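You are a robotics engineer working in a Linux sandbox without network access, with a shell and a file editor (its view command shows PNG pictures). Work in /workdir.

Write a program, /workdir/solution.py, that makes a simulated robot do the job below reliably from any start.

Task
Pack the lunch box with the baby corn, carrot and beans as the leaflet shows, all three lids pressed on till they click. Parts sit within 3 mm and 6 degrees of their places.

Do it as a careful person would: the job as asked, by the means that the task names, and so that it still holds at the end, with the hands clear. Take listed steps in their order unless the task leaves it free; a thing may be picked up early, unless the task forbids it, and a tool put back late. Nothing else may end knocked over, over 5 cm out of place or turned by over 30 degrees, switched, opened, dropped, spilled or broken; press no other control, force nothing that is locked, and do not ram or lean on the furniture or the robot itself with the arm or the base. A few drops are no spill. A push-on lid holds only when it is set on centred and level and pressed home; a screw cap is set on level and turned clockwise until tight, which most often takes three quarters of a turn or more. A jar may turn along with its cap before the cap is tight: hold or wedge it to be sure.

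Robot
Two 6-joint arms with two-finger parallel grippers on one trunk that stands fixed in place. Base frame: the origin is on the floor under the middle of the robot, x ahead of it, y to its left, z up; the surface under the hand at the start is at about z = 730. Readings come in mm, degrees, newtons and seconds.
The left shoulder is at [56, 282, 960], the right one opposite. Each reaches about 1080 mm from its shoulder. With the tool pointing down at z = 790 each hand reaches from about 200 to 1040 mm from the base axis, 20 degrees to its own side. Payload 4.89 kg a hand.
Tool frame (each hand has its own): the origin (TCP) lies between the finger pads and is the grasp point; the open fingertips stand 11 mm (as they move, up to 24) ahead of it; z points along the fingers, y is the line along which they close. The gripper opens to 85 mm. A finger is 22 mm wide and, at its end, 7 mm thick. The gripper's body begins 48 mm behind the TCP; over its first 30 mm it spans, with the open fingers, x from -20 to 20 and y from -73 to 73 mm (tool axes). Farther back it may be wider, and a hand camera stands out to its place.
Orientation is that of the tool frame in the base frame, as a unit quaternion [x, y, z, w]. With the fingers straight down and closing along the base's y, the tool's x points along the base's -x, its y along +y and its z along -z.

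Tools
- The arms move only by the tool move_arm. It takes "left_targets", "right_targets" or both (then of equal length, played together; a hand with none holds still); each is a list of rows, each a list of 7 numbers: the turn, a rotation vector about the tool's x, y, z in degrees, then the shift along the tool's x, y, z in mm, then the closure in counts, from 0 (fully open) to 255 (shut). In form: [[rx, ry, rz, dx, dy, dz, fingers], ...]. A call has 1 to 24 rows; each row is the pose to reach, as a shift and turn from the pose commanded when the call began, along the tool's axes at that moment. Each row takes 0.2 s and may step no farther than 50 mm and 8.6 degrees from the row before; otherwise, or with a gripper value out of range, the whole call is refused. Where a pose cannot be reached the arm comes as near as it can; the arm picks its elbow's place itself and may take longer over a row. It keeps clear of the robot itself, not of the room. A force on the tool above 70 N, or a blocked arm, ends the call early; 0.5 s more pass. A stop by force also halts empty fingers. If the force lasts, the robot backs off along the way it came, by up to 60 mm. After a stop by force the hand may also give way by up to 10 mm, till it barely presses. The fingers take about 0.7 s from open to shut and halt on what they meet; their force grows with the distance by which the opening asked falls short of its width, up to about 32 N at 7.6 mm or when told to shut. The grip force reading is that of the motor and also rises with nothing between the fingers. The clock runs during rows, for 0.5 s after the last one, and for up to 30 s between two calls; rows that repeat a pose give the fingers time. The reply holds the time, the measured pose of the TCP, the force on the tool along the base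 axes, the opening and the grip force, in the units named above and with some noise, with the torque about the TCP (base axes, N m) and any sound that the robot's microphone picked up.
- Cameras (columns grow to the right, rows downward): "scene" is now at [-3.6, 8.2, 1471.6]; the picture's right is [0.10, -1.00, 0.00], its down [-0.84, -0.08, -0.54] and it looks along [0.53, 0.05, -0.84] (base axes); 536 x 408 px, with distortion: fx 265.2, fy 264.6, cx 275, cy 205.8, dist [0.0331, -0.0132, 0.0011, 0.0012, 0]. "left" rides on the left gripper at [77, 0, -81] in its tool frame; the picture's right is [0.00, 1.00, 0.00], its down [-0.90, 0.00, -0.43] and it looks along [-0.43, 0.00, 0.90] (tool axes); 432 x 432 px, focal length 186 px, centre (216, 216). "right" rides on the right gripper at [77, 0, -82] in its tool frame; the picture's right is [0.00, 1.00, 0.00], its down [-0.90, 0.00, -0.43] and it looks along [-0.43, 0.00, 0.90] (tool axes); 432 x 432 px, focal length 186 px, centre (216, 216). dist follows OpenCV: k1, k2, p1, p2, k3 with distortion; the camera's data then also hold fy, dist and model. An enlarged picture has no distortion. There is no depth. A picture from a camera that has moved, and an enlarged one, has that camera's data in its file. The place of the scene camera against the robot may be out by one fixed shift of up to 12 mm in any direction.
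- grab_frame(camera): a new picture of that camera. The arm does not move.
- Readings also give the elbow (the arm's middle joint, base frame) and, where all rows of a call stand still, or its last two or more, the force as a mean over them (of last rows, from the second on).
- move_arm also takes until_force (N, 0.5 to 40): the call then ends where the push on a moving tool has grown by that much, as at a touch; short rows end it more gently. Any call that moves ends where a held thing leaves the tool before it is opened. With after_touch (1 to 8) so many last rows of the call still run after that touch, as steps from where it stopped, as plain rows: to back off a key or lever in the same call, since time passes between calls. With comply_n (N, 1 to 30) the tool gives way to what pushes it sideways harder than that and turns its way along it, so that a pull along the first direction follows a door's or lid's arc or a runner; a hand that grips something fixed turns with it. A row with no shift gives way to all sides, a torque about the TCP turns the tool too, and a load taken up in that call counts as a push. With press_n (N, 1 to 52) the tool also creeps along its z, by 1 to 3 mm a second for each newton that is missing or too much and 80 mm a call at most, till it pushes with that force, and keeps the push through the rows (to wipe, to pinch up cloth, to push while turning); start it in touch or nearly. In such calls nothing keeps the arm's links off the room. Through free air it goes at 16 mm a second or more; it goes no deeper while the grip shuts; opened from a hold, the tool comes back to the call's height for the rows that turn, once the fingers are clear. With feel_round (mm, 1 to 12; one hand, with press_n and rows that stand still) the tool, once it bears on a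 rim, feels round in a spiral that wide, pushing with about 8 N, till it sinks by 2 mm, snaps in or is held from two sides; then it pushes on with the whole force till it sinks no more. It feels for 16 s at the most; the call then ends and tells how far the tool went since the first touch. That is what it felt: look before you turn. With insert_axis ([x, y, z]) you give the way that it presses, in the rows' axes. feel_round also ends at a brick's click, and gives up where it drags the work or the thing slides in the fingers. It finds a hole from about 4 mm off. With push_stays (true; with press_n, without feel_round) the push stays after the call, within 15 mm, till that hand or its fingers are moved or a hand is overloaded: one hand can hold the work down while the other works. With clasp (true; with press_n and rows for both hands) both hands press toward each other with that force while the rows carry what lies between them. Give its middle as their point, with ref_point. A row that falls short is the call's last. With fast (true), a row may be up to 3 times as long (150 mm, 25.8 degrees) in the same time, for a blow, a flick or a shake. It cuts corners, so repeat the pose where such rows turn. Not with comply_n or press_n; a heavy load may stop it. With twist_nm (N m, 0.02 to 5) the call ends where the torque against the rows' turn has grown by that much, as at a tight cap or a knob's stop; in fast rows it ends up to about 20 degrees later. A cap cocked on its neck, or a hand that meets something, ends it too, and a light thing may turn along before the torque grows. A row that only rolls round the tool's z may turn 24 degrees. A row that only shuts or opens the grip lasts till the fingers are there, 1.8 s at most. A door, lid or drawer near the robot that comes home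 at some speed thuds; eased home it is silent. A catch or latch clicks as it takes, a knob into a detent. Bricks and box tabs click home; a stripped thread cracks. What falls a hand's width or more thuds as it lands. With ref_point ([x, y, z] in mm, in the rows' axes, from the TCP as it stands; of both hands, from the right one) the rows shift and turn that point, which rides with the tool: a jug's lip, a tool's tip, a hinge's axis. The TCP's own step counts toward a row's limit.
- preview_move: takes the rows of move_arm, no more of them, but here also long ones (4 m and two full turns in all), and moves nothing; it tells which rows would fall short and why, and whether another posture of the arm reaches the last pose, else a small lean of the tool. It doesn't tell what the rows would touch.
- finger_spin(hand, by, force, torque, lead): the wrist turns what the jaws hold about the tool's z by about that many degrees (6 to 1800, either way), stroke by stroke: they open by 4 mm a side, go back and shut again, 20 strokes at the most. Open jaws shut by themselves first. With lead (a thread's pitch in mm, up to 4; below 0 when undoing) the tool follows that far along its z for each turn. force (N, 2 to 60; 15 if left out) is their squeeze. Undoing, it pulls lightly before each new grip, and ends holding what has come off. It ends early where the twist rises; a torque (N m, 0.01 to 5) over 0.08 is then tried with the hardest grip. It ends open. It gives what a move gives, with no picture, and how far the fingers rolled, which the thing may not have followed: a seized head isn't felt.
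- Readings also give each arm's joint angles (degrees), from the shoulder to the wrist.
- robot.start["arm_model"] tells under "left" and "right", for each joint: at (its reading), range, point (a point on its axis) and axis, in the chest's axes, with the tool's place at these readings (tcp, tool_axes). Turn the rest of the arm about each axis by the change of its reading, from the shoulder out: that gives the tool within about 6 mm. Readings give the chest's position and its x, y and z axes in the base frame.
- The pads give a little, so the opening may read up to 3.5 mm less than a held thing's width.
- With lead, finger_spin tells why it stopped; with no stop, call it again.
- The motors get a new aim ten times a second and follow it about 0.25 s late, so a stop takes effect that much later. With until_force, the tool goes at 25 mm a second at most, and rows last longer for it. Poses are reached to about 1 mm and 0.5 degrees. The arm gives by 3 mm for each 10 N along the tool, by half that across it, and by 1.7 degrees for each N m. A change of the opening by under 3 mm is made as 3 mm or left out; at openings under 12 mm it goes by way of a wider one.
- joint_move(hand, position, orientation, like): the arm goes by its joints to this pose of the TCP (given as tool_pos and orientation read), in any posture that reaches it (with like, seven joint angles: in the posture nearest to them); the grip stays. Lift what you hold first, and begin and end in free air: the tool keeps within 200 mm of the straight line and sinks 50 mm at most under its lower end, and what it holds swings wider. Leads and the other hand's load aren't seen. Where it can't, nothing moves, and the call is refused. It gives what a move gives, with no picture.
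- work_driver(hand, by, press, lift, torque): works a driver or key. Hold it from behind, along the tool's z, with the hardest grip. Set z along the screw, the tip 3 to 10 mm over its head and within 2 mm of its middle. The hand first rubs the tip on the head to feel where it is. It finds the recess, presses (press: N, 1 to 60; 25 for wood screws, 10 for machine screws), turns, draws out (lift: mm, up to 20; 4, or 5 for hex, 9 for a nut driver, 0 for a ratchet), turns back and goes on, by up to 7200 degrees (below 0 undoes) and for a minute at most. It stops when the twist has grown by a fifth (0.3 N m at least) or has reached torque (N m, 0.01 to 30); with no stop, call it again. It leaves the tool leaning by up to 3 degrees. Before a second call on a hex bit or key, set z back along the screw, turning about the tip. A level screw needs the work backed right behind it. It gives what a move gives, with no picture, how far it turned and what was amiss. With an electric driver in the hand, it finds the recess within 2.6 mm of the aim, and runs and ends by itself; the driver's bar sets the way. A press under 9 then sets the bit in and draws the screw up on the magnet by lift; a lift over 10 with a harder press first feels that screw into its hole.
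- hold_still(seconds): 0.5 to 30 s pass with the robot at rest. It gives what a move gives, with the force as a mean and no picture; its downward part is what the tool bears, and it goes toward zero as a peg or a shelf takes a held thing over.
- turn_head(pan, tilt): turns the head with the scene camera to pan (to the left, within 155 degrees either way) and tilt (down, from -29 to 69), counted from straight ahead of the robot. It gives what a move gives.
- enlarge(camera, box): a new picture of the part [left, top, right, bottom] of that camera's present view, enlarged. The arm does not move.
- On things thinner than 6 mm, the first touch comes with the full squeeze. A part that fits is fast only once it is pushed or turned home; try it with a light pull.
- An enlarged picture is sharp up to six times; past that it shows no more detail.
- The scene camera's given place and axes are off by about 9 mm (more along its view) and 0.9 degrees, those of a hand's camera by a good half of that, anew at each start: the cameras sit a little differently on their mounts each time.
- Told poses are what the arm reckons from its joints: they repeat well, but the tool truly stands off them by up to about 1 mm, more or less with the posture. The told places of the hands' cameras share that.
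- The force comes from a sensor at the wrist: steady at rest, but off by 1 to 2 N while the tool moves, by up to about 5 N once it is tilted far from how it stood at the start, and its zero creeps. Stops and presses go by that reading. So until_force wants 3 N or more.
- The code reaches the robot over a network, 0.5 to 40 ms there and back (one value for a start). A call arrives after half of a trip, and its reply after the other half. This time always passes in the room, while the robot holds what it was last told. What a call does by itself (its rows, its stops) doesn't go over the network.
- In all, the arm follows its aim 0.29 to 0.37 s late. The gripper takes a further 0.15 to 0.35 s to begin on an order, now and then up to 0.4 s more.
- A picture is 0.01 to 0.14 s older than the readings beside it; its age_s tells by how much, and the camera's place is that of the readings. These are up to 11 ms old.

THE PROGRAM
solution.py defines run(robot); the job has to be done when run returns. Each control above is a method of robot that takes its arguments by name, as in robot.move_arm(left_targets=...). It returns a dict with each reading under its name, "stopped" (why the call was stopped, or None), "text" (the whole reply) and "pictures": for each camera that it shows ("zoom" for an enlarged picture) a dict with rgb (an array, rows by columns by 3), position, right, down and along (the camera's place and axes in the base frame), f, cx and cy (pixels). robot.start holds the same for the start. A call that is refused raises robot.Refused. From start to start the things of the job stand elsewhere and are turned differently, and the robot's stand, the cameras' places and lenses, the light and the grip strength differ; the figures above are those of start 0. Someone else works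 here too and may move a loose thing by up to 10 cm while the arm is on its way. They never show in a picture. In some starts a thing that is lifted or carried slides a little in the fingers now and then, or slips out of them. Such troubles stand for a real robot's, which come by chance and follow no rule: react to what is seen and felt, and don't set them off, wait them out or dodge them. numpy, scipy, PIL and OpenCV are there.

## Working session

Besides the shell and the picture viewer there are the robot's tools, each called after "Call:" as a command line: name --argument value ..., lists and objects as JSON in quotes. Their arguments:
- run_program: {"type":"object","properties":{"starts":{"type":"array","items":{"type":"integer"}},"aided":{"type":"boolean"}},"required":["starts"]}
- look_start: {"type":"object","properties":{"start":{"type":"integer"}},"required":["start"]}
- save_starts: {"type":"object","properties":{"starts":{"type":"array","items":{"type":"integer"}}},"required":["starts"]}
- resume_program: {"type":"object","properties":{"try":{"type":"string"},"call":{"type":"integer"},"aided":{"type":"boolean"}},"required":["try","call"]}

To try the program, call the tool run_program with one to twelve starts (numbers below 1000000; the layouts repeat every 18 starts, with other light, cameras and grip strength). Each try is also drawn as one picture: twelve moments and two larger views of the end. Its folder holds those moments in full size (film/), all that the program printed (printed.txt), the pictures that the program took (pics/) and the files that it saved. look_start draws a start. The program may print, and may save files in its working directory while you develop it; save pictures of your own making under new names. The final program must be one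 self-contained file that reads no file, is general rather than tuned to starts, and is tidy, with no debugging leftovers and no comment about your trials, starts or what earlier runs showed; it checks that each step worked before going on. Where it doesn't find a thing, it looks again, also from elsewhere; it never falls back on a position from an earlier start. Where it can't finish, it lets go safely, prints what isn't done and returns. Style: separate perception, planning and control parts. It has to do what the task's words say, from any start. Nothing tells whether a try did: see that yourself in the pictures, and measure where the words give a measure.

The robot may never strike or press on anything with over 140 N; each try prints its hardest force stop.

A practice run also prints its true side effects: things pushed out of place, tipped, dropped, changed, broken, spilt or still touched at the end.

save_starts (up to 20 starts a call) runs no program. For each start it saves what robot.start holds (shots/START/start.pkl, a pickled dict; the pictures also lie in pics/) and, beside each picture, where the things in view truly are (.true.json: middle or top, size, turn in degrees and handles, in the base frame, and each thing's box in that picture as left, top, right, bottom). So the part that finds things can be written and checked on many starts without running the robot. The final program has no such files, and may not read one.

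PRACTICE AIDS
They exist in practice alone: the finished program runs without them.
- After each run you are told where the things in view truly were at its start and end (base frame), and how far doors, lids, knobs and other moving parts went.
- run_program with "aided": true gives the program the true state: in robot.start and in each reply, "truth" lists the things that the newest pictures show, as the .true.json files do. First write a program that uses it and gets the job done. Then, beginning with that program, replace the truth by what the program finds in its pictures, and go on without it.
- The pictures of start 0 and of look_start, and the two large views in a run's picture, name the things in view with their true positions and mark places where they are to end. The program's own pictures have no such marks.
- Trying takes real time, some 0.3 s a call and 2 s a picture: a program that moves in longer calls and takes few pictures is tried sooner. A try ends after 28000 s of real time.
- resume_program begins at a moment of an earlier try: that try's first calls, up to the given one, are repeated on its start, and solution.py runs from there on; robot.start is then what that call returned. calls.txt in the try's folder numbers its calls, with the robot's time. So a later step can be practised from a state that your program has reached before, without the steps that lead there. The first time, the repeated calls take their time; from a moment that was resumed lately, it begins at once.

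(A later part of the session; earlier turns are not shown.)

```bash
cd /workdir && cat src/20_planning* src/30_control*
```

```text
# ---------------------------------------------------------------------------------- planning

PUSH_GAP = 10.0         # a finger gets down between two pieces that lie this far apart
MOST_SLANT = 34.0       # a piece that is set down on one end slants by this much at most
BEARING = 2.0           # and that end is aimed so far under the floor, so that it surely rests on it


@dataclass(eq=False)
class Thing:
    kind: Kind
    pose: np.ndarray
    quality: float = 1.0    # how well it fitted when it was sighted
    tries: int = 0
    grasps: tuple = ()      # those that were tried on it


@dataclass(eq=False)
class Grasp:
    hand: np.ndarray
    girth: float
    opening: float
    cost: float


@dataclass(eq=False)
class Stroke:
    """A sideways move of the hand that shifts a piece; the fingertips may bear on what is under them."""
    start: np.ndarray
    end: np.ndarray
    opening: float
    bears: bool = False

    def room(self, obstacles):
        """How far the fingers keep from these obstacles on their way."""
        fingers = finger_undersides(self.opening, self.opening) + (0, 0, 1.2 * self.bears)
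        first, last = apply(self.start, fingers), apply(self.end, fingers)
        shares = np.linspace(0, 1, 3 + int(apart(self.start, self.end) / 3))[:, None, None]
        room = obstacles.clearance(first)
        return room if room < 0.5 else obstacles.clearance((first + (last - first) * shares).reshape(-1, 3))


class Layout:
    """What is known of the things on the table."""

    def __init__(self):
        self.box = self.board = None
        self.loose, self.holders = [], []
        self.packed = {}        # for each filled place, its part's pose in the box's frame

    @property
    def shell(self):
        return SHUT_BOX if LID_PLACE in self.packed else BOX

    def target(self, place):
        return self.box @ self.packed.get(place.base, frame()) @ place.pose

    def part_at(self, place):
        return Thing(place.kind, self.box @ self.packed[place])

    def pack(self, place, pose):
        self.packed[place] = inverse(self.box) @ pose

    def unpack(self, place):
        self.loose.append(self.part_at(place))
        del self.packed[place]

    def supposing(self, kind, poses):
        """A copy in which the packed parts of this kind are those with these places and poses."""
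        other = copy(self)
        other.packed = {place: pose for place, pose in self.packed.items() if place.kind is not kind}
        for place, pose in poses:
            other.pack(place, pose)
        return other

    def error(self, place):
        """The pose of a packed part in the frame of its place."""
        return inverse(self.target(place)) @ self.part_at(place).pose

    def things(self, but=None):
        return ([thing for thing in self.loose if thing is not but]
                + [self.part_at(place) for place in self.packed if place is not but])

    def lying(self, kind):
        return [thing for thing in self.loose if thing.kind in kind.postures]

    def filled(self, kind):
        return [place for place in LEAFLET if place.kind is kind and place in self.packed]

    def middle(self, kind):
        return np.mean([self.target(place) for place in LEAFLET if place.kind is kind], axis=0)

    def wanted(self, kind):
        return sum(place.kind is kind and place not in self.packed for place in LEAFLET)

    def in_its_row(self, thing):
        x, y, z, yaw, _, _ = coords(inverse(self.middle(thing.kind)) @ thing.pose)
        return (abs(x) < 10 and abs(y) < 1.6 * thing.kind.girth and abs(z) < 3
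                and abs(wrapped(yaw, thing.kind.period)) < 20)

    def in_the_way(self, thing):
        """Whether a loose thing lies in the box or across its rim."""
        points = apply(inverse(self.box) @ thing.pose, grid(*thing.kind.size[:2], 0))
        return (abs(points) < np.divide(BOX.size, 2) - 2)[:, :2].all(1).any()

    def beyond_board(self, point):
        """How far a point lies outside the board's outline; negative within it."""
        return float((abs(apply(inverse(self.board), point)) - np.divide(BOARD.size, 2))[:2].max())

    def obstacles(self, but=None):
        things = [Thing(BOARD, self.board), Thing(BOX, self.box), *self.things(but)]
        return Obstacles([(thing.pose, thing.kind.blocks) for thing in things] + self.holders)

    def taken(self, thing):
        """Whether a thing or rack of another kind is known to stand where this one was sighted."""
        groups = [(other.pose, other.kind.blocks) for other in [Thing(BOX, self.box), *self.loose]
                  if other.kind not in thing.kind.postures]
        groups += [(pose, blocks) for pose, blocks in self.holders if blocks is not thing.kind.postures[0].holder]
        return Obstacles(groups).clearance(at_height(thing.pose, BOARD_Z)[None, :3, 3]) < 2


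class Obstacles:
    """Blocks that reach down to the table."""

    def __init__(self, groups):
        blocks = [(pose, block) for pose, group in groups for block in group]
        self.into = np.array([inverse(pose @ frame(*block[:3])) for pose, block in blocks])
        self.half = np.array([(block[3] / 2, block[4] / 2, 0) for _, block in blocks])

    def clearance(self, points):
        local = self.into[:, :3, :3] @ points.T + self.into[:, :3, 3:]
        local[:, :2] = abs(local[:, :2])
        return min((local - self.half[..., None]).max(1).min(), points[:, 2].min() - TABLE_Z)


def surroundings(kind, pose, margin=15.0):
    length, width, height = kind.size
    return apply(pose, slab(length + 2 * margin, width + 2 * margin, -height / 2, height / 2))


def grid(length, width, z):
    """Points that cover a level rectangle."""
    return np.array(list(product(*(np.linspace(-side / 2, side / 2, 2 + int(side / 4)) for side in (length, width)),
                                 [z])))


def rested(kind, pose):
    """A measured pose, made exact if the thing lies flat on the table, the board or its holder."""
    heights = surroundings(kind, pose, 0)[:4, 2]
    for surface in (TABLE_Z, BOARD_Z, BOARD_Z + kind.perch):
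        if abs(heights.mean() - surface) < 2.7 and np.ptp(heights) < 6:
            return at_height(levelled(pose), surface + kind.size[2] / 2)
    return pose


def finger_undersides(opening, girth):
    """Points on the faces of the fingers that look down, in the hand's frame."""
    profile = [(0, 0), (FINGER_THICKNESS / 2, 0), (FINGER_THICKNESS, 0), (8.5, 6), (10.6, 6), (12, 8), (14, 12)]
    profile += [(out, 24.5 + 0.75 * out) for out in range(17, 33, 3)]
    return np.array([(x, side * (opening / 2 + out), up - fingertip(girth))
                     for x in np.linspace(-0.5, 0.5, 9) * FINGER_WIDTH for out, up in profile for side in (1, -1)])


def holds_on(thing):
    """The frames at which the fingers could close on a thing, each with its girth and a cost."""
    kind, pose = thing.kind, thing.pose
    if kind.round:
        uphill = np.degrees(np.arctan2(pose[2, 1], pose[2, 0]))
        yaws = (uphill, uphill + 180) if tilt(pose) > 8 else range(0, 360, 20)
        return [(pose @ frame(yaw=yaw), kind.girth, 0.0) for yaw in yaws]
    holds = []
    for way, x in product((1, -1), range(-36, 37, 6)):
        holds.append((pose @ frame(x, yaw=90 - 90 * way), kind.girth - kind.taper * max(x, 0),
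                      abs(way * x - kind.lever) / 8 + 3 * (way < 0 < kind.taper)))
    if kind.size[0] < FULL_OPENING:
        holds += [(pose @ frame(0, shift, 0, yaw), kind.size[0], 6 + (shift / 6) ** 2)
                  for yaw in (90, -90) for shift in np.arange(-12, 13, 1.5)]
    return holds


def plan_grasps(thing, layout, obstacles):
    """The grasps of a thing that leave the fingers clear of all else, the best first."""
    grasps = []
    for centre, girth, cost in holds_on(thing):
        x, y, z, yaw, pitch, roll = coords(centre)
        z -= (thing.kind is FLAT_DIVIDER) * girth / 2 * abs(np.sin(np.radians(roll)))
        for lean, lift, margin in product({pitch, 0.0}, (0, 1.8), (6, 3.5, 2)):
            hand = frame(x, y, z, yaw, lean) @ frame(z=thing.kind.bite + lift + fingertip(girth))
            opening = min(girth + 2 * margin, FULL_OPENING)
            room = min(obstacles.clearance(apply(hand, finger_undersides(width, girth)))
                       for width in (opening, girth))
            camera_out = max(layout.beyond_board(apply(hand, CAMERA_SPOT)), 0)
            if room > 0.8:
                grasps.append(Grasp(hand, girth, opening, cost + abs(pitch - lean) / 8 + lift
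                                    + 4 / margin - 3 * min(room, 2.4) + camera_out / 100))
    return sorted(grasps, key=lambda grasp: grasp.cost)


def plan_shove(thing, layout):
    """The shortest stroke that pushes a thing to where the fingers can get at it."""
    kind, obstacles, opening = thing.kind, layout.obstacles(but=thing), 12.0
    length, width, height = kind.size
    core = apply(thing.pose, grid(length - 6, width - 6, 3 - height / 2))
    floor = at_height(levelled(thing.pose), surroundings(kind, thing.pose, 0)[:, 2].min())
    faces = (frame(-FINGER_WIDTH / 2), frame(-FINGER_THICKNESS - opening / 2, yaw=90))
    for distance, yaw in product((15, 30, 50, 75, 100), (90, -90, 0, 180)):
        side = floor @ frame(yaw=yaw) @ frame(-(width if yaw % 180 else length) / 2, 0, fingertip(opening))
        way = side[:3, 0] * distance
        moved = Thing(kind, frame(*way) @ thing.pose)
        if (layout.beyond_board(moved.pose[:3, 3]) < max(layout.beyond_board(thing.pose[:3, 3]) + 20, -width)
                and all(obstacles.clearance(core + way * share) > 0 for share in np.linspace(0.1, 1, 12))):
            touches = (side @ frame(0, aside, up) @ face
                       for up, aside, face in product((1, 2.5, 4), (0, 5, -5, 10, -10), faces))
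            strokes = (Stroke(frame(*-3 * side[:3, 0]) @ touch, frame(*way) @ touch, opening, bears=kind.thin)
                       for touch in touches)
            stroke = next((stroke for stroke in strokes if stroke.room(obstacles) > 0.8), None)
            if stroke and any(grasp.opening > grasp.girth + 6 for grasp in plan_grasps(moved, layout, obstacles)):
                return stroke
    return None


def hold_of(thing, hand):
    """The pose of a thing in the hand that has closed on it, which centres and squares it."""
    x, _, z, yaw, _, _ = coords(inverse(hand) @ thing.pose)
    up = (inverse(hand) @ thing.pose)[:3, 2]
    square = 0 if thing.kind.round else 90 * round(yaw / 90)
    return frame(x, 0, z, pitch=np.degrees(np.arctan2(up[0], up[2]))) @ frame(yaw=square)


def well_held(held):
    """Whether a thing sits in the hand so that it can go into its place like this."""
    kind, (x, _, z, yaw, _, _) = held.kind, coords(held.pose)
    depth = z + kind.bite + fingertip(kind.girth)
    return (held.quality > FAIR_FIT and abs(x + kind.lever) < kind.size[0] / 6 and abs(depth) < 7
            and tilt(held.pose) < 7 and abs(wrapped(yaw, 360 if kind.taper else 180)) < 45)


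def drooped(held, sag):
    """The pose of a held piece whose free end hangs lower by this much."""
    pivot = frame(z=held.pose[2, 3])
    return pivot @ frame(pitch=-np.degrees(sag / held.kind.overhang)) @ inverse(pivot) @ held.pose


def ways_up(kind, target, hand):
    """Poses of a hand from which a piece falls onto its target; food stays on its free end at first."""
    foot = frame(*target[:3, 3], coords(hand)[3]) @ frame(-kind.size[0] / 2, 0, -kind.size[2] / 2)
    pose = hand
    for slant in np.arange(0, MOST_SLANT * kind.food, 0.5):
        turn = foot @ frame(pitch=-slant) @ inverse(foot)
        pose = raised(turn @ hand, foot[2, 3] - BEARING - apply(turn @ target, kind.shape)[:, 2].min())
        yield pose
    for up in np.arange(0, 40, 0.5):
        yield raised(pose, up)


def plan_release(hand, girth, place, layout):
    """Where to let a piece go that the fingers cannot take right down to its place in a row.

    Food can be pushed outward afterwards, so it is let go nearer to the row's middle if the
    fingers get lower there.
    """
    kind, obstacles, target = place.kind, layout.obstacles(), layout.target(place)
    fingers = np.vstack([finger_undersides(width, girth) for width in (girth, girth + LET_GO)])
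    flanks = slab(0.8 * kind.size[0], kind.girth, 0, 0)
    to_middle = (inverse(target) @ layout.middle(kind))[1, 3]
    leeway = min(abs(to_middle), 2 * abs(to_middle) - girth - PUSH_GAP if layout.filled(kind) else np.inf)
    options = []
    for shift in np.arange(-2.5, max(leeway, 2.5) + 0.1, 0.5) if kind.food else (0,):
        aside = frame(*target[:3, 1] * np.copysign(1, to_middle) * shift)
        room = obstacles.clearance(apply(aside @ target, flanks))
        clear = (pose for pose in ways_up(kind, aside @ target, aside @ hand)
                 if room > -1.5 and obstacles.clearance(apply(pose, fingers)) >= 1.3)
        options += [(pose[2, 3] + abs(shift) / 2 - 4 * min(room, 1.5), pose) for pose in islice(clear, 1)]
    if not options:
        raise Setback(f"the place of the {kind.name} is blocked")
    return min(options, key=lambda option: option[0])[1]


def sideways_errors(kind, error):
    """How far the two ends of a piece lie to the side of its place."""
    return apply(error, [(side * kind.size[0] / 3, 0, 0) for side in (1, -1)])[:, 1]


def misfit(error):
    """A part's error as a share of what the task allows."""
    x, y, _, yaw, _, _ = coords(error)
    return max(np.hypot(x, y) / 3, abs(yaw) / 6)


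def plan_push(place, layout):
    """The stroke with which one finger's pad slides a piece to its place, if there is room."""
    kind, obstacles = place.kind, layout.obstacles(but=place)
    front, back = sideways_errors(kind, layout.error(place))
    way = -np.copysign(1, front + back)
    along = kind.size[0] / 3 * way * (back - front) / max(abs(front) + abs(back), 0.1)
    heading = frame(along, yaw=90 - 90 * way)
    first, last = layout.part_at(place).pose @ heading, layout.target(place) @ heading
    best, best_score = None, -np.inf
    for tip, gap, roll, opening in product(np.linspace(-1.5, kind.size[2] / 2 - 1.6, 5), (2, 1.2, 0.6),
                                           (0, 7, 14, 21), range(25, 86, 5)):
        if gap - tip / 8 - roll / 30 > best_score:
            pad = frame(0, -kind.width_at(tip) / 2, tip, roll=roll) @ frame(0, opening / 2, fingertip(opening))
            stroke = Stroke(first @ frame(0, -gap) @ pad, last @ pad, opening)
            room = min(stroke.room(obstacles), gap)
            if room > 0.5 and room - tip / 8 - roll / 30 > best_score:
                best, best_score = stroke, room - tip / 8 - roll / 30
    return best


def plan_roll(place, layout):
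    """The stroke with which one fingertip, bearing on a piece, rolls it over by one face."""
    kind, obstacles = place.kind, layout.obstacles(but=place)
    top = layout.part_at(place).pose @ frame(z=kind.size[2] / 2, yaw=180 * (layout.error(place)[1, 3] > 0))
    for behind, roll, opening in product((4, 3, 2, 1, 0), (3, 8, 14), range(25, 86, 5)):
< truncated lines 315-325 >
... 1.0) if aside < 1 or plan_push(place, layout) else aside


def allot(kind, poses, layout):
    """The layout with these pieces at the places that suit them; the middle is left for the last."""
    def cost(option):
        last = row_places[-1] in option.packed
        return sum(lasting_error(place, option) + abs(option.error(place)[1, 3]) / 30
                   for place in option.filled(kind)) + 2 * last

    across = layout.middle(kind)[:3, 1]
    row_places = [place for place in LEAFLET if place.kind is kind]
    places = sorted(row_places, key=lambda place: layout.target(place)[:3, 3] @ across)
    poses = sorted(poses, key=lambda pose: pose[:3, 3] @ across)
    return min((layout.supposing(kind, zip(chosen, poses)) for chosen in combinations(places, len(poses))),
               key=cost)


def worth_rolling(place, layout):
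    """Whether a piece ends nearer to its place for being rolled over by one face."""
    kind, aside = place.kind, layout.error(place)[1, 3]
    roll = frame(0, -np.copysign(kind.face, aside))
    after = layout.supposing(kind, [(other, layout.part_at(other).pose @ (roll if other is place else frame()))
                                    for other in layout.filled(kind)])
    return kind.rolls and abs(aside) > 2.2 and lasting_error(place, after) < abs(aside) - 1


def plan_nudge(kind, layout, fussy):
    """The next stroke that tidies a row, if one is called for and can be made."""
    for place in sorted(layout.filled(kind), key=lambda place: -misfit(layout.error(place))):
        _, aside, _, yaw, _, _ = abs(coords(layout.error(place)))
        most_aside, most_yaw = (0.9, 2.6) if fussy else (1.7, 4.2)
        stroke = (aside > most_aside or yaw > most_yaw) and plan_push(place, layout)
        stroke = stroke or (worth_rolling(place, layout) and plan_roll(place, layout))
        if stroke:
            return stroke
    return None


def free_spots(thing, layout):
    """Poses on the board where a thing can be laid down and taken afresh, the nearest first.

    One that was not seen well in the hand may stick out either way, and gets more room if there is any.
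    """
    obstacles = layout.obstacles(but=thing)
    length, width, height = thing.kind.size
    yaws = coords(thing.pose)[3] + np.array([0, 45, -45, 90])
    spots = [frame(*apply(layout.board, (u, v, 0))[:2], BOARD_Z + height / 2, yaw)
             for u, v, yaw in product(range(-120, 121, 20), range(-340, 341, 20), yaws)]
    for room in (2 * length, length) if thing.quality < FAIR_FIT else (length,):
        footprint = grid(room + 44, width + 60, 2 - height / 2)
        for spot in sorted(spots, key=lambda spot: apart(spot, thing.pose)):
            on_board = max(map(layout.beyond_board, apply(spot, slab(room, width, 0, 0)))) < -15
            if on_board and obstacles.clearance(apply(spot, footprint)) > 1:
                yield spot


# ----------------------------------------------------------------------------------- control

CRUISE_Z = 845.0        # at this height a hand and its load pass over everything on the board
WRIST_RANGE = 163.0
PRESS_LIMIT = 52.0
HAND_GAP = 40.0         # two hands on one divider are this far apart along it


class Arm:
    """One arm with its gripper and camera. Keeps track of the pose last commanded."""

    def __init__(self, robot, side):
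        self.robot, self.side = robot, side
        self.reply = robot.start
        self.aim = self.pose
        self.counts = self.to_counts(self.width)
        self.held = None        # a Thing, with its pose in the hand's frame
        self.held_width = 0.0
        self.clicks = 0
        model = robot.start["arm_model"][side]
        self.shoulder = np.array(model["point"][0][:2])
        self.sign = np.sign(self.shoulder[1])
        self.arm_offset = np.subtract(model["point"][1], model["point"][0]) @ model["axis"][1]
        self.picture = robot.start["pictures"][side]
        self.told_mount = inverse(self.pose) @ camera_pose(self.picture)
        self.mount = self.told_mount
        self.gains = rough_balance(self.picture)

    def reading(self, name):
        return self.reply[f"{self.side}_{name}"]

    @property
    def pose(self):
        tool = frame(*self.reading("tool_pos"))
        tool[:3, :3] = Rotation.from_quat(self.reading("orientation")).as_matrix()
        return tool @ UPRIGHT

    @property
    def width(self):
        return self.reading("gripper_width")

    @property
    def push(self):
        return self.reading("ft_force")[2]

    @property
    def load_gone(self):
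        return self.held and (self.width < self.held_width - 2 or self.reading("gripper_force") < 1.5)

    @property
    def cruise(self):
        """The height for crossing the board; a load that may have turned unseen is carried higher."""
        if self.held and (self.held.kind is DIVIDER or self.held.quality < FAIR_FIT):
            return max(CRUISE_Z, RIM_Z + 37 + self.held.kind.overhang)
        return CRUISE_Z

    @staticmethod
    def to_counts(width):
        return int(np.clip(round(255 * (1 - width / FULL_OPENING)), 0, 255))

    def view(self, points=None):
        """A new picture from the hand's camera, enlarged to show these points."""
        window = None if points is None else View(self.picture, self.pose, self.mount).window(points)
        if window is None:
            picture = self.robot.grab_frame(camera=self.side)["pictures"][self.side]
        else:
            picture = self.robot.enlarge(camera=self.side, box=window)["pictures"]["zoom"]
        hand = camera_pose(picture) @ inverse(self.told_mount)
        hand[:3, 3] = self.pose[:3, 3]
        view = View(picture, hand, self.mount, self.gains)
        for shape in finger_shapes(self.width):
            view.hide(apply(hand, shape))
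        return view

    def heading(self, pose):
        """The hand's yaw at this place when the wrist is in the middle of its range."""
        dx, dy = pose[:2, 3] - self.shoulder
        return np.degrees(np.arctan2(dy, dx) - np.arcsin(np.clip(self.arm_offset / np.hypot(dx, dy), -1, 1)))

    def wrist_turn(self, pose):
        return wrapped(coords(pose)[3] - self.heading(pose))

    def strain(self, pose):
        """A cost for how near a pose brings the wrist to the end of its range."""
        share = abs(self.wrist_turn(pose)) / WRIST_RANGE
        return 0.5 * share ** 2 if share < 1 else np.inf

    def handiest(self, pose):
        """This pose or its half turn, whichever the wrist comes to more easily."""
        return min(pose, pose @ HALF_TURN, key=lambda hand: self.strain(hand)
                   + abs(self.wrist_turn(hand) - self.wrist_turn(self.aim)) / 180)

    def targets(self, poses):
        rows, last = [], np.zeros(3)
        for pose in poses:
            step = UPRIGHT @ inverse(self.aim) @ pose @ UPRIGHT
            turn = Rotation.from_matrix(step[:3, :3]).as_rotvec(degrees=True)
            if np.linalg.norm(turn - last) > 180:
                turn *= 1 - 360 / np.linalg.norm(turn)
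            rows.append([*turn.tolist(), *step[:3, 3].tolist(), self.counts])
            last = turn
        return {f"{self.side}_targets": rows}

    def path(self, poses, step=48.0, turn=8.4):
        """Row poses through these poses, slower at each corner and within the wrist's range."""
        corners = [coords(pose) for pose in (self.aim, *poses)]
        for corner, pose in zip(corners, (self.aim, *poses)):
            corner[3] = self.heading(pose) + self.wrist_turn(pose)
        rows = []
        for a, b in zip(corners, corners[1:]):
            length = max(np.linalg.norm((b - a)[:3]) / step, np.abs(b - a)[3:].sum() / turn)
            weights = [1.0] if length < 0.4 else [0.35] + [1.0] * int(np.ceil(length - 0.7)) + [0.35]
            if length > 1e-3:
                rows += [frame(*(a + (b - a) * share)) for share in np.cumsum(weights) / sum(weights)]
        return rows or [poses[-1]]

    def can_reach(self, *poses):
        preview = self.robot.preview_move(**self.targets(self.path(poses, step=400, turn=60)))
        return "every row is in reach" in preview["text"]

    def play(self, poses, **options):
        """Goes through the poses, a row each. Tells whether a touch that was asked for came."""
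        for first in range(0, len(poses), 24):
            batch = poses[first:first + 24]
            self.reply = self.robot.move_arm(**self.targets(batch), **options)
            start, self.aim = self.aim, batch[-1]
            self.clicks += bool(re.search("heard:.*(snap|click)", self.reply["text"]))
            stop = self.reply["stopped"]
            if stop and "row's line" in stop:
                way = (self.aim - start)[:3, 3]
                short = (self.aim - self.pose)[:3, 3] @ way / max(way @ way, 1e-9)
                self.aim = frame(*-short * way) @ self.aim
                return True
            if stop or "out of reach" in self.reply["text"]:
                self.aim = self.pose
                if stop and "as was asked" in stop:
                    return True
                raise Setback(stop or f"the {self.side} hand cannot reach there")
        return False

    def move(self, *poses, width=None, step=48.0):
        """Moves through free air, and draws the tracked aim toward where the hand has come."""
        if width is not None:
            self.counts = self.to_counts(width)
        self.play(self.path(poses, step) + [poses[-1]])
        self.aim = self.aim @ frame(*coords(inverse(self.aim) @ self.pose) / 2)

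    def aloft(self, pose):
        return at_height(pose, max(pose[2, 3], self.cruise))

    def travel(self, goal, width=None):
        """Goes up, across and down; the fingers change their opening only once they are up."""
        start = self.aloft(self.aim)
        if width is not None and self.aim[2, 3] < self.cruise - 3:
            self.move(start)
        self.move(start, self.aloft(goal), goal, width=width)

    def park(self, far=False):
        """Takes the hand aside; far aside if the other one has to reach across."""
        x, y, z = (640, 600, 1150) if far else (480, 440, 1030)
        self.travel(frame(x, y * self.sign, z))

    def grip(self, width):
        self.counts = self.to_counts(width)
        self.play([self.aim])

    def take(self, thing):
        self.held, self.held_width = thing, self.width

    def let_go(self, by=LET_GO):
        self.held = None
        self.grip(self.width + by)

    def probe(self, depth, step=1.5, force=3.5):
        """Goes straight down till it touches; tells how much of the depth was left."""
        floor = self.aim[2, 3] - depth
        depths = np.linspace(0, depth, int(max(np.ceil(depth / step), 1)) + 1)[1:]
        self.play([raised(self.aim, -down) for down in depths], until_force=force)
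        return self.pose[2, 3] - floor

    def settle(self, goal):
        """Comes back to a pose from a little aside till the hand stops very near to it."""
        close_enough, aside = np.array([0.2, 0.2, 9, 0.13, 0.3, 0.3]), np.array([9, 9, 0, 4, 2, 2])
        for patience in np.linspace(1, 1.8, 12):
            miss = coords(inverse(goal) @ self.pose)
            off = abs(miss) > close_enough * patience
            if not off.any():
                return
            aim = self.aim @ frame(*(-0.7 * miss * off))
            self.play([raised(aim @ frame(*(aside * off * patience)), 8), aim, aim])

    def rub(self, radius):
        """Circles, wider and wider, while it bears lightly on what it touches."""
        centre = raised(self.aim, -1.0)
        radii, angles = np.linspace(0.5, radius, 21), np.arange(21) * np.radians(50)
        self.play([centre, *(centre @ frame(r * np.cos(a), r * np.sin(a)) for r, a in zip(radii, angles)), centre])

    def sweep(self, stroke):
        """Makes a stroke, unless the fingers do not get down to where it begins."""
        turn = inverse(stroke.start) @ self.handiest(stroke.start)
        self.travel(raised(stroke.start @ turn, 45), width=stroke.opening)
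        turn = frame(0, (self.width - stroke.opening) / (-2 if stroke.bears else 2)) @ turn
        start, end = stroke.start @ turn, stroke.end @ turn
        self.settle(raised(start, 45))
        if self.probe(41, step=3) > 2:
            return
        self.probe(4 + 3 * stroke.bears, step=1, force=3)
        short = self.pose[2, 3] - start[2, 3]
        self.play([raised(self.aim, -0.9 if stroke.bears else 0.9 * (short > 0.8))])
        goal = at_height(end @ inverse(self.pose) @ self.aim, self.aim[2, 3])
        self.play(self.path([goal], step=1.5, turn=2), until_force=8)
        for _ in range(2):
            if apart(self.pose, end) > 0.45:
                self.play([frame(*np.clip((end - self.pose)[:2, 3], -1, 1)) @ self.aim])
        if not stroke.bears:
            self.play([frame(*-0.8 * stroke.end[:2, 1]) @ self.aim])

    def press(self):
        """Pushes down harder and harder till there is a click, and eases off again."""
        start, clicks, rest = self.aim, self.clicks, self.push
        for depth in np.arange(2.5, 30, 2.5):
            self.play([raised(start, -depth)])
            if self.clicks > clicks or self.push - rest > PRESS_LIMIT:
                break
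        with suppress(Setback):     # the robot may take the lid that stays behind for a lost load
            self.move(raised(start, 5), step=8)


class Arms:
    """The two arms, of which one works while the other stands aside."""

    def __init__(self, robot):
        self.left, self.right = Arm(robot, "left"), Arm(robot, "right")
        self.active = self.left

    @property
    def idle(self):
        return self.right if self.active is self.left else self.left

    def use(self, arm, far=False):
        if arm is not self.active:
            self.active.park(far)
            self.active = arm
        return arm

    def hand_over(self, meeting):
        """Stands up a divider that is held by its edges: the other hand takes it by its faces."""
        giver, taker = self.active, self.idle
        given = giver.held.pose[:3, 3]
        taken = np.array([given[0] + HAND_GAP, 0, -DIVIDER.bite - fingertip(DIVIDER.girth)])
        give, take = (meeting @ frame(roll=-45 * arm.sign) @ frame(*-hold)
                      for arm, hold in ((giver, given), (taker, taken)))
        giver.travel(raised(levelled(give), 20))
        giver.move(give)
        try:
            taker.travel(take @ frame(z=60), width=24)
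            taker.move(take, step=12)
            taker.grip(0)
            if not DIVIDER.girth - 2 < taker.width < 15:
                taker.grip(24)
                taker.move(take @ frame(z=60))
                raise Setback("the other hand missed the divider")
            giver.let_go(8)
            taker.grip(0)
            taker.take(Thing(DIVIDER, frame(*taken)))
            self.active = taker
            giver.move(give @ frame(z=60))
        finally:
            self.idle.park()
```

```bash
cd /workdir && cat src/40_task*
```

```text
# -------------------------------------------------------------------------------------- task

LOOKOUTS = [(30, 250, 1070), (200, 140, 1040), (-20, 330, 1040), (0, 60, 1040), (200, 330, 1040)]
HAND_OVER_Z = 850.0
MOST_SETBACKS = 14
MOST_SLIDE = 6.0        # a part may have slid down in the fingers by this much unseen


class Scout:
    """Takes the cameras to where they see things, and keeps the layout up to date."""

    def __init__(self, robot, arms):
        self.robot, self.arms = robot, arms
        self.layout = Layout()
        self.searches = 0

    def sight_box(self):
        """The box's rough pose as the head sees it, turning if it has to."""
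        for pan in (None, 0, 25, -25):
            if pan is not None:
                self.arms.active.park()
                self.robot.turn_head(pan=pan, tilt=52)
            picture = self.robot.grab_frame(camera="scene")["pictures"]["scene"]
            view = View(picture, camera_pose(picture), frame(), rough_balance(picture))
            for box in detect_broad([view], BOX, frame(600, 0, BOX.resting_z), 450):
                return at_height(box, BOX.resting_z)
        raise Setback("the lunch box is not to be seen")

    def calibrate_camera(self, arm):
        """Finds the colour cast and the true mount of a hand's camera by looking at the box."""
        stations = [(-35, 85, 990, 0), (-35, -85, 990, 0), (0, -77, 880, 90),
                    (-40, 0, 870, 0), (0, 77, 880, -90), (35, 0, 990, -170)]
        for _ in range(3):
            box, views = self.layout.box, []
            for x, y, z, yaw in stations:
                camera = frame(box[0, 3] + x, box[1, 3] + y * arm.sign, z, yaw * arm.sign)
                arm.travel(camera @ frame(-CAMERA_SPOT[0]), width=FULL_OPENING)
                if not views:
                    wide = arm.view()
                    box = at_height(next(iter(detect_broad([wide], BOX, box, 150)), box), BOX.resting_z)
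                    arm.gains = arm.gains * white_balance([wide], box)
                views.append(arm.view(surroundings(BOX, box)))
            mount, box, quality = calibrate(views, arm.told_mount, box)
            if quality > GOOD_FIT:
                arm.mount, self.layout.box = mount, face_box(views, box)
                return
            self.arms.active.park()
            self.layout.box = self.sight_box()
        raise Setback(f"the {arm.side} camera could not be calibrated")

    def overlook(self, arm):
        """Two views, from high above, of this arm's half of the table; each search stands elsewhere."""
        x, y, z = LOOKOUTS[self.searches % len(LOOKOUTS)]
        station = frame(self.layout.box[0, 3] + x, self.layout.box[1, 3] + y * arm.sign, z)
        self.arms.use(arm).travel(station, width=FULL_OPENING)
        views = [arm.view(apply(at_height(station, BOARD_Z) @ frame(0, side * 110), slab(440, 340, 0, 0)))
                 for side in (1, -1)]
        for view in views:
            view.hide(surroundings(BOX, self.layout.box, 0))
        return views

    def sightings(self, arm, views, kind):
        """Things like this kind in these views, each with how well an enlarged picture fits it."""
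        found, spread = [], (20, 20, 0, *kind.spread[1:])
        for view in views:
            around = frame(self.layout.box[0, 3] + 40, view.camera[1, 3], kind.resting_z)
            for rough in detect(view, kind, around, 330, 6):
                if all(apart(rough, thing.pose) > 15 for thing in found):
                    pose, quality = recognise(kind, rough, [view], spread)
                    if quality > GOOD_FIT:
                        closer = arm.view(surroundings(kind, pose))
                        found.append(Thing(kind, *identify(kind, levelled(pose), [closer], spread)))
        return found

    def note(self, kind, sightings):
        """Keeps the best of these and the earlier sightings as the loose things of this kind."""
        layout = self.layout
        things = layout.lying(kind) + [Thing(thing.kind, thing.pose, thing.quality - 0.3 * layout.taken(thing))
                                       for thing in sightings if layout.beyond_board(thing.pose[:3, 3]) < 150]
        layout.loose = [thing for thing in layout.loose if thing not in things]
        for thing in sorted(things, key=lambda thing: -thing.quality):
            others = layout.lying(kind)
            if (thing.quality > FAIR_FIT and len(others) < layout.wanted(kind)
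                    and all(apart(thing.pose, other.pose) > 15 for other in others)):
                layout.loose.append(thing)

    def survey(self):
        """Calibrates both cameras, and finds the board and all that is laid out."""
        layout, views = self.layout, []
        layout.box = self.sight_box()
        sightings = {place.kind: [] for place in LEAFLET}
        for arm in (self.arms.right, self.arms.left):
            self.calibrate_camera(self.arms.use(arm))
            views += self.overlook(arm)
            for kind, found in sightings.items():
                found += self.sightings(arm, views[-2:], kind)
        boards = detect_broad(views, BOARD, at_height(layout.box, (TABLE_Z + BOARD_Z) / 2), 200)
        if not boards:
            raise Setback("the board is not to be seen")
        layout.board = boards[0]
        for kind, found in sightings.items():
            self.note(kind, found)
            if len(layout.lying(kind)) < layout.wanted(kind):
                self.search(kind)
            layout.holders += [(at_height(levelled(thing.pose), kind.resting_z), kind.holder)
                               for thing in layout.lying(kind) if kind.holder]

    def search(self, kind):
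        self.searches += 1
        for arm in (self.arms.active, self.arms.idle):
            views = self.overlook(arm)
            self.note(kind, [thing for posture in kind.postures for thing in self.sightings(arm, views, posture)])

    def choose(self, kind):
        """The loose thing of this kind to take next; looks from elsewhere till one is plain to see."""
        for _ in LOOKOUTS:
            if not any(thing.quality > SURE_FIT for thing in self.layout.lying(kind)):
                self.search(kind)
        if not self.layout.lying(kind):
            raise Setback(f"no {kind.name} is to be seen")
        thing = min(self.layout.lying(kind),
                    key=lambda thing: (not self.layout.in_the_way(thing), thing.tries, -thing.quality))
        thing.tries += 1
        return thing

    def arm_for(self, thing):
        """The arm on that side, or near the middle the one at work; else the one that can reach."""
        side = thing.pose[1, 3] - self.layout.box[1, 3] / 2 + 60 * self.arms.active.sign
        arm = self.arms.use(self.arms.left if side > 0 else self.arms.right)
        hand = self.above(arm, thing)
        if arm.can_reach(hand, at_height(hand, thing.pose[2, 3] + 15)):
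            return arm
        return self.arms.use(self.arms.idle, far=True)

    def above(self, arm, thing):
        """The pose from which a hand looks down on a thing that it is about to take."""
        centre = at_height(levelled(thing.pose), max(CRUISE_Z, thing.pose[2, 3] + 85))
        hands = [centre @ frame(yaw=yaw) for yaw in range(0, 360, 20 if thing.kind.round else 180)]
        return min(hands, key=lambda hand: arm.strain(hand)
                   + max(self.layout.beyond_board(apply(hand, CAMERA_SPOT)), 0) / 100)

    def sight(self, arm, thing):
        """Looks for a loose thing at and round its place; gives the view that shows it, if any."""
        def unclaimed(pose):
            return all(apart(pose, other.pose) > np.clip(apart(pose, thing.pose), 4, 15)
                       for other in self.layout.things(but=thing) if other.kind in thing.kind.postures)

        def matches(kind):
            last = raised(levelled(thing.pose), (kind.size[2] - thing.kind.size[2]) / 2)
            roughs = sorted(detect(wide, kind, last, 130, 4), key=lambda rough: apart(rough, last))
            for rough in filter(unclaimed, roughs + [last]):
                view = arm.view(surroundings(kind, rough))
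                pose, quality = identify(kind, rough, [view])
                if quality > (GOOD_FIT if kind is thing.kind else SURE_FIT) and unclaimed(pose):
                    yield quality - apart(pose, last) / 300, kind, pose, view

        wide = arm.view()
        found = [match for kind in thing.kind.postures for match in islice(matches(kind), 1)]
        if not found:
            return None
        _, thing.kind, thing.pose, view = max(found, key=lambda match: match[0])
        return view

    def inspect(self, thing):
        """Measures a loose thing from two places; gives the arm that is over it then."""
        layout, arm, earlier = self.layout, self.arm_for(thing), None
        for x, y, z in [(30, 70, 45), (0, 0, 0), (40, -50, 45), (80, 20, 10), (0, 50, 20)]:
            kind, hand = thing.kind, self.above(arm, thing)
            hand = hand @ frame(x, np.copysign(1, (inverse(hand) @ layout.board)[1, 3]) * y, z)
            if not arm.can_reach(hand):
                continue
            arm.travel(hand, width=FULL_OPENING)
            if earlier:
                views = [earlier, arm.view(surroundings(kind, thing.pose))]
                pose, quality = max(fit(kind, thing.pose, views), recognise(kind, levelled(thing.pose), views),
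                                    key=lambda f: f[1])
                if quality > GOOD_FIT:
                    thing.pose, thing.quality = rested(kind, pose), quality
                    return arm
            earlier = self.sight(arm, thing) or earlier
        layout.loose.remove(thing)
        raise Setback(f"the {thing.kind.name} is not where it was")

    def check_hold(self, arm):
        """Measures how the held thing sits, by the simplest slide that fits."""
        held, kind = arm.held, arm.held.kind
        view = arm.view(surroundings(kind, arm.pose @ held.pose))
        fits = [fit(kind, view.carrier @ held.pose, [view], (along, 0.5, down, 0.5 * (not kind.round), pitch, 0))
                for along, down, pitch in [(0.4, 0, 0), (3, 0, 0) if kind.food else (0, 5, 0), (8, 5, 12)]]
        poses, qualities = zip(*fits)
        credit = (1, 0.95, 0.42) if kind.food else (1, 0.83, 0.72)
        held.pose = inverse(view.carrier) @ poses[np.multiply(qualities, credit).argmax()]
        held.quality = max(qualities)

    def measure(self, kind, pose):
        """Where a level thing stands that is expected at this pose, or None if it is not there."""
        arm = self.arms.active
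        view = arm.view(surroundings(kind, pose))
        if arm.held:
            view.hide(surroundings(arm.held.kind, view.carrier @ arm.held.pose, 2))
        spread = (10, 10, 0, 0 if kind.round else 5, 0, 0)
        pose, quality = max(fit(kind, pose, [view], spread), fit(kind, pose, [view], spread, (1.5, 1.2, 1.2)),
                            key=lambda f: f[1])
        return pose if quality > FAIR_FIT else None

    def find_box(self):
        """Looks for the box from high up, with a hand that is free."""
        layout, worker = self.layout, self.arms.active
        arm = self.arms.use(self.arms.idle if worker.held else worker)
        try:
            for side in (0, 1, -1):
                arm.travel(frame(layout.box[0, 3] + 50, layout.box[1, 3] + 70 * side, 1020), width=FULL_OPENING)
                for box in detect_broad([arm.view()], layout.shell, layout.box, 130):
                    box = at_height(box, BOX.resting_z)
                    layout.box = box if box[:3, 0] @ layout.box[:3, 0] > 0 else box @ HALF_TURN
                    return
        finally:
            self.arms.use(worker)

    def check_base(self, place):
        """Measures where the box stands now, or the part in it that takes this one."""
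        layout = self.layout
        base = layout.part_at(place.base) if place.base else Thing(layout.shell, layout.box)
        pose = self.measure(base.kind, base.pose)
        if pose is None:
            self.find_box()
            raise Setback(f"the {base.kind.name} is not where it was")
        if place.base is POT_PLACE:
            layout.pack(place.base, pose)
        else:
            layout.box = pose @ inverse(base.pose) @ layout.box

    def look_down_on(self, kind, target):
        """Takes the camera to one place above a target after another."""
        arm = self.arms.active
        above = arm.handiest(at_height(target, max(CRUISE_Z, target[2, 3] + 0.7 * kind.size[0])))
        for shift in [(50, 0, 0), (70, 20, 10), (40, -20, 10)]:
            arm.travel(above @ frame(*shift), width=FULL_OPENING)
            yield arm

    def check_part(self, place):
        """Makes sure that a part that was guided in sits at its place."""
        layout, kind = self.layout, place.kind
        for _ in self.look_down_on(kind, layout.target(place)):
            if not place.base:
                self.check_base(place)
            pose = self.measure(kind, layout.target(place))
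            if pose is not None:
                layout.pack(place, pose)
                if misfit(layout.error(place)) < 1 + place.clicks:
                    return
        layout.unpack(place)
        raise Setback(f"the {kind.name} is not at its place")

    def check_row(self, kind):
        """Measures how the pieces of a row lie, and makes sure that all are there."""
        layout = self.layout
        places, views = layout.filled(kind), []
        for arm in self.look_down_on(kind, layout.middle(kind)):
            self.check_base(places[0])
            middle = layout.middle(kind)
            views.append(arm.view(surroundings(kind, middle, 2 * kind.girth)))
            poses = find_row(views, kind, middle)[:len(places)]
            if len(poses) == len(places):
                break
        layout.packed = allot(kind, poses, layout).packed
        layout.loose += [Thing(kind, middle) for _ in places[len(poses):]]
        if len(poses) < len(places):
            raise Setback(f"a {kind.name} does not lie in its row")


class Packer:
    """Works through the leaflet."""

    def __init__(self, robot):
        self.arms = Arms(robot)
        self.scout = Scout(robot, self.arms)
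        self.layout = self.scout.layout
        self.checked = set()
        self.reviewed = False

    def left_to_do(self):
        self.checked &= set(self.layout.packed)
        return [place for place in LEAFLET if place not in self.checked]

    def goal(self, arm, place, hold):
        """The best pose of the hand that has a thing, held like this, at its place, and its cost."""
        hands = [self.layout.target(place) @ frame(yaw=yaw) @ inverse(hold)
                 for yaw in np.arange(0, 360, place.kind.period)]
        costs = [arm.strain(hand) + apart(hand @ frame(*CAMERA_SPOT), self.layout.box) / 100 for hand in hands]
        return hands[np.argmin(costs)], min(costs)

    def choose_grasp(self, arm, thing, place):
        def cost(grasp):
            goal, effort = self.goal(arm, place, hold_of(thing, grasp.hand))
            swing = abs(arm.wrist_turn(goal) - arm.wrist_turn(grasp.hand))
            failures = sum(apart(grasp.hand, tried.hand) < 4 for tried in thing.grasps)
            return grasp.cost + arm.strain(grasp.hand) + min(effort, 20) + swing / 400 + 2 * failures

        for grasp in sorted(plan_grasps(thing, self.layout, self.layout.obstacles(but=thing)), key=cost)[:60]:
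            if cost(grasp) < np.inf and arm.can_reach(raised(grasp.hand, 70), grasp.hand):
                return grasp
        stroke = plan_shove(thing, self.layout)
        if stroke:
            arm.sweep(stroke)
            thing.pose = stroke.end @ inverse(stroke.start) @ thing.pose
        raise Setback(f"the fingers could not get at the {thing.kind.name}")

    def fetch(self, place):
        """Takes hold of a part for this place, unless it lies in its row already."""
        thing = self.scout.choose(place.kind)
        arm = self.scout.inspect(thing)
        if not place.entry and self.layout.in_its_row(thing):
            self.layout.loose.remove(thing)
            self.layout.pack(place, thing.pose)
            return
        grasp = self.choose_grasp(arm, thing, place)
        thing.grasps += (grasp,)
        arm.travel(raised(grasp.hand, 28), width=grasp.opening)
        if arm.probe(28, step=4, force=5) > 2:
            raise Setback(f"the fingers met something on the way to the {thing.kind.name}")
        if thing.kind.thin:
            arm.probe(7, step=1)
        arm.grip(grasp.girth - (4.5 if thing.kind.food else 12))
        if abs(arm.width - grasp.girth) > (3.7 if thing.kind.food else 1.5 + 0.15 * min(grasp.girth, 20)):
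            arm.grip(grasp.opening)
            raise Setback(f"the fingers missed the {thing.kind.name}")
        self.layout.loose.remove(thing)
        arm.take(Thing(thing.kind, hold_of(thing, arm.pose)))

    def lay_aside(self, arm):
        """Lays the held thing on a free part of the board."""
        held = arm.held
        for spot in islice(free_spots(Thing(held.kind, arm.aim @ held.pose, held.quality), self.layout), 20):
            hand = levelled(spot @ inverse(levelled(held.pose)))
            lowest = surroundings(held.kind, hand @ held.pose, 0)[:, 2].min()
            hand = raised(hand, BOARD_Z - min(lowest, hand[2, 3] - fingertip(arm.width) - 2))
            handy = arm.strain(hand) < np.inf and (not held.kind.taper or abs(arm.wrist_turn(spot)) < 125)
            if handy and arm.can_reach(arm.aloft(hand), hand):
                arm.travel(arm.aloft(hand))
                arm.probe(arm.aim[2, 3] - hand[2, 3] + 0.5, step=2.5)
                self.layout.loose.append(Thing(held.kind, spot))
                arm.let_go(10)
                return
        raise Setback(f"there is no room to lay the {held.kind.name} down")

    def seat(self, arm, place, goal):
        """Guides the held part down into its place, rubbing it about if it stops short."""
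        hover = raised(goal, place.entry + MOST_SLIDE + 1)
        arm.move(at_height(goal, arm.aim[2, 3]))
        if arm.probe(arm.aim[2, 3] - hover[2, 3], step=4, force=5) > 2:
            arm.held.quality = 0.0
            raise Setback(f"the {place.kind.name} hangs askew in the fingers")
        arm.settle(hover)
        for radius in (0, 0, 1.0, 1.6, 2.2):
            if radius:
                arm.rub(radius)
            arm.probe(arm.aim[2, 3] - goal[2, 3] + 1)
            if arm.pose[2, 3] - goal[2, 3] < 2.6 + MOST_SLIDE * (radius > 0):
                return
        raise Setback(f"the {place.kind.name} does not go in")

    def lower(self, arm, place, goal):
        """Takes the held piece as far down toward its place in a row as the fingers can go."""
        girth = arm.width
        release = plan_release(goal, girth, place, self.layout)
        hover = raised(release, 48 if place.kind.food else 12)
        arm.move(at_height(release, max(arm.aim[2, 3], hover[2, 3])), hover)
        arm.settle(hover)
        short = arm.probe(arm.aim[2, 3] - release[2, 3], step=3)
        if short > BEARING + 1:
            if place.kind.food:
                arm.held.pose = drooped(arm.held, (short - 1.3) / release[2, 2])
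            raise Setback(f"the {place.kind.name} touched down too early")
        if arm.width < girth - 0.45:
            raise Setback(f"the {place.kind.name} has slid in the fingers")

    def put(self, arm, place):
        arm.held.tries += 1
        if arm.held.tries > 2:
            arm.held.quality = 0.0
        if well_held(arm.held) and arm.held.kind is FLAT_DIVIDER:
            self.arms.hand_over(frame(self.layout.box[0, 3] + 60, 0, HAND_OVER_Z))
            arm = self.arms.active
        if well_held(arm.held):
            back, aside, up = place.vantage
            hand = levelled(self.goal(arm, place, arm.held.pose)[0])
            arm.travel(arm.aloft(frame(*self.layout.target(place)[:3, 1] * aside) @ hand @ frame(back, 0, up)))
            self.scout.check_hold(arm)
        if not well_held(arm.held):
            self.lay_aside(arm)
            raise Setback(f"the {place.kind.name} has to be taken afresh")
        self.scout.check_base(place)
        goal = self.goal(arm, place, arm.held.pose)[0]
        if place.entry:
            self.seat(arm, place, goal)
        else:
            self.lower(arm, place, goal)
        self.layout.pack(place, self.layout.target(place))
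        arm.let_go()

    def tidy(self, kind):
        """Nudges the pieces of a row till they lie at their places."""
        for nudges in range(12):
            self.scout.check_row(kind)
            stroke = plan_nudge(kind, self.layout, fussy=nudges < 4 and kind.food and self.layout.wanted(kind))
            if not stroke:
                return
            self.arms.active.sweep(stroke)
        self.scout.check_row(kind)

    def press_home(self, place):
        """Presses a lid, in its middle and then toward its ends, till it clicks."""
        arm, kind = self.arms.active, place.kind
        _, _, height, length, width = kind.blocks[0]
        opening = 0.42 * width
        for along in (0, 0) if kind.round else (0, 0.3, -0.3):
            if arm.clicks:
                return
            top = self.layout.part_at(place).pose @ frame(along * length, 0, height)
            arm.travel(arm.handiest(raised(top, fingertip(opening) + 18)), width=opening)
            if arm.probe(20, step=2) > 6.5:
                break
            arm.press()
        if not arm.clicks:
            self.layout.unpack(place)
            raise Setback(f"the {kind.name} did not click")

    def check(self, place):
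        if place.entry:
            self.scout.check_part(place)
        else:
            self.tidy(place.kind)

    def review(self):
        """Goes over all that is in the box once more before it is shut."""
        for place in list(self.layout.packed):
            if place is not POT_PLACE and (place.entry or place is self.layout.filled(place.kind)[0]):
                self.check(place)
        self.reviewed = True

    def fill(self, place):
        if place not in self.layout.packed and not self.arms.active.held:
            if place is LID_PLACE and not self.reviewed:
                self.review()
            self.fetch(place)
        if self.arms.active.held:
            self.arms.active.clicks = 0
            self.put(self.arms.active, place)
        self.check(place)
        if place.clicks:
            self.press_home(place)
        self.checked.add(place)

    def recover(self):
        """Lifts the hand clear after a setback, and notes it if the load is gone."""
        arm = self.arms.active
        arm.play([arm.aim] * 3)
        if arm.load_gone:
            kind, pose = arm.held.kind, levelled(arm.pose @ arm.held.pose)
            self.layout.loose.append(Thing(kind, at_height(pose, BOARD_Z + kind.size[2] / 2)))
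            arm.held = None
        arm.move(arm.aloft(arm.aim))

    def pack(self):
        self.scout.survey()
        setbacks, upset = Counter(), False
        while self.left_to_do():
            place = self.left_to_do()[0]
            try:
                if upset:
                    self.recover()
                upset = False
                self.fill(place)
            except Setback as setback:
                setbacks[place] += 1
                upset = True
                if setbacks[place] > MOST_SETBACKS:
                    raise
                print(f"Trying again: {setback}")

    def empty_hand(self):
        if self.arms.active.held:
            self.lay_aside(self.arms.active)

    def withdraw(self):
        """Lays down what is still held and takes the hand out of the way."""
        for step in (self.recover, self.empty_hand, self.arms.active.park):
            try:
                step()
            except (Setback, self.scout.robot.Refused) as trouble:
                print(f"While withdrawing: {trouble}")

    def report(self):
        undone = [place.kind.name for place in self.left_to_do()]
        undone += [f"{place.kind.name} (lies off its place)" for place in self.checked
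                   if not place.clicks and misfit(self.layout.error(place)) > 1]
        print("Not done: " + ", ".join(undone) if undone else "The lunch box is packed and all three lids clicked.")


def run(robot):
    packer = Packer(robot)
    try:
        packer.pack()
    except (Setback, robot.Refused) as trouble:
        print(f"Giving up: {trouble}")
    packer.withdraw()
    packer.report()
```

```bash
cd /workdir && sed -n 310,330p src/20_planning.py; cat dev/s1.py; echo ------; cat dev/s2.py; echo ------; cat dev/reg.py; echo -----; cat dev/lg.py; cat dev/ed.py
```

```text
def plan_roll(place, layout):
    """The stroke with which one fingertip, bearing on a piece, rolls it over by one face."""
    kind, obstacles = place.kind, layout.obstacles(but=place)
    top = layout.part_at(place).pose @ frame(z=kind.size[2] / 2, yaw=180 * (layout.error(place)[1, 3] > 0))
    for behind, roll, opening in product((4, 3, 2, 1, 0), (3, 8, 14), range(25, 86, 5)):
        tip = frame(0, -behind, roll=-roll) @ frame(0, -opening / 2, fingertip(opening))
        stroke = Stroke(top @ tip, top @ frame(0, 2 * kind.face) @ tip, opening, bears=True)
        if stroke.room(obstacles) > 0.8:
            return stroke
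    return None


def lasting_error(place, layout):
    """How far to the side of its place a piece stays, even if it is pushed."""
    aside = abs(layout.error(place)[1, 3])
    return min(aside, 1.0) if aside < 1 or plan_push(place, layout) else aside


def allot(kind, poses, layout):
    """The layout with these pieces at the places that suit them; the middle is left for the last."""
    def cost(option):
from lg import *
R=Run('044_start121'); true=frame(409.6,448.4,742.2,145.1,9.2,13.7); ims=[]
for i,e in enumerate(R.V):
    if 'overlook' in e['who'] and e['side']=='left':
        v=R.view(i); px,_=v.project(true[:3,3])
        if not (0<px.min() and px.max()<len(v.image)): continue
        around=frame(523+40,v.camera[1,3],CARROT.resting_z)
        D=detect(v,CARROT,around,330,30); k=[j for j,d in enumerate(D) if apart(d,true)<30]
        print(i,e['call'],px.round(),'rank',k,[coords(D[j])[:4] for j in k],[round(recognise(CARROT,D[j],[v],(20,20,0,*CARROT.spread[1:]))[1],2) for j in k],len(D),[coords(d)[:2].round().tolist() for d in D[:7]])
        if len(ims)<4: ims+= [v.image, np.dstack([np.clip(0.5+1.5*tint_score(v.image,'orange'),0,1)*255]*3)]
ims+=R.show(329)+R.show(396)
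montage(ims,3)
------
from lg import *
R=Run('044_start121'); true=frame(409.6,448.4,742.2,145.1,9.2,13.7)
ids=[34,159,186,207]+R.F[396]['views']+[f['views'][-1] for f in R.F if 500<f['call']<510 and f['kind']=='carrot']
for i in dict.fromkeys(ids):
    v=R.view(i); pts=apply(true,[(-25,0,6),(0,0,6),(25,0,6),(0,6,0),(0,-6,0),(20,-25,-6),(20,25,-6)])
    c,_=v.sample(v.project(pts[None])[0]); print(i,v.e['who'][-16:],v.e['gains'].round(2),c[0].round().astype(int).tolist())
print([(f['call'],f['f'],round(f['q'],2)) for f in R.F if 500<f['call']<510 and f['kind']=='carrot'])
------
from lg import *
from multiprocessing import Pool
def one(d):
    R=Run(d); o=[]
    for n,f in enumerate(R.F):
        if 'sightings' in f['who'] or (NAMES and not any(a in f['kind'] for a in NAMES)): continue
        k=KINDS[f['kind']]; p,q=globals()[f['f']](k,f['guess'],R.views(n),*f['args'],**f['kw']); t=f['truth']
        e=lambda p: np.linalg.norm((p[:3,3]-t['centre'])[:2 if len(f['views'])==1 else 3]) if t else 0
        o.append((d,n,f['kind'],f['who'].split('/')[-1],f['q'],q,e(f['pose']),e(p),apart(p,f['pose'])))
    return o
NAMES=[a for a in sys.argv[1:] if '_' not in a]
D=[d.split('/')[-1] for a in sys.argv[1:] if '_' in a for d in sorted(glob.glob(f'../runs/{a}*'))]
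O=sum(Pool(4).map(one,D),[]); G={}
for o in O: G.setdefault(o[2:4],[]).append(o)
for k,v in sorted(G.items()):
    a=np.array([o[4:] for o in v]); print(k,len(v),'q',a[:,:2].mean(0),'min',a[:,:2].min(0),'err',a[:,2:4].mean(0),'max',a[:,2:].max(0),[(o[0][-2:],o[1]) for o in v if o[5]<o[4]-.15 or o[7]>o[6]+1][:5])
-----
from util import *
from util import grid as montage
src(globals(),'00','05','10','20','30','40')
np.set_printoptions(precision=2,suppress=True,linewidth=200)
KINDS={k.name+'_flat'*(k is FLAT_DIVIDER):k for k in list(globals().values()) if isinstance(k,Kind)}
class Run:
    def __init__(s,d):
        s.d=d; L=load(d); s.V=L['views']; s.F=L['fits']
    def view(s,i,hidden=None):
        e=s.V[i]; p=dict(e['pic']); p['rgb']=cv2.imdecode(p['rgb'],1); v=View(p,e['carrier'],e['mount'],e['gains']); v.e=e
        if hidden is None:
            for f in finger_shapes(e['width']): v.hide(apply(e['carrier'],f))
        else: v.hidden=np.unpackbits(hidden).reshape(v.hidden.shape)
        return v
    def views(s,n): f=s.F[n]; return [s.view(i,h) for i,h in zip(f['views'],f['hidden'])]
    def show(s,n,pose=None):
        f=s.F[n]; return [overlay(globals(),v,KINDS[f['kind']],f['pose'] if pose is None else pose,f"{s.d[-7:]} #{n} {f['who'][-14:]} q{f['q']:.2f}") for v in s.views(n)]
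if __name__=='__main__':
    ims=[]
    for a in sys.argv[1:]:
        if '_' in a: R=Run(a)
        elif a[0]=='v': ims.append(R.view(int(a[1:])).image)
        else: ims+=R.show(int(a))
    montage(ims,min(len(ims),4 if len(ims)>6 else 3),scale=1 if len(ims)<7 else .85)
def sub(f,a,b,n=1):
    p='/workdir/'+f if '/' in f else __import__('glob').glob(f'/workdir/src/{f}*')[0]; s=open(p).read()
    assert s.count(a)>=1,('missing',a[:60]); assert n==0 or s.count(a)==n,('count',s.count(a),a[:60]); open(p,'w').write(s.replace(a,b))
def between(f,a,b,new):
    p='/workdir/'+f if '/' in f else __import__('glob').glob(f'/workdir/src/{f}*')[0]; s=open(p).read()
    i=s.index(a); j=s.index(b,i+1) if b else len(s); open(p,'w').write(s[:i]+new+s[j:])
```

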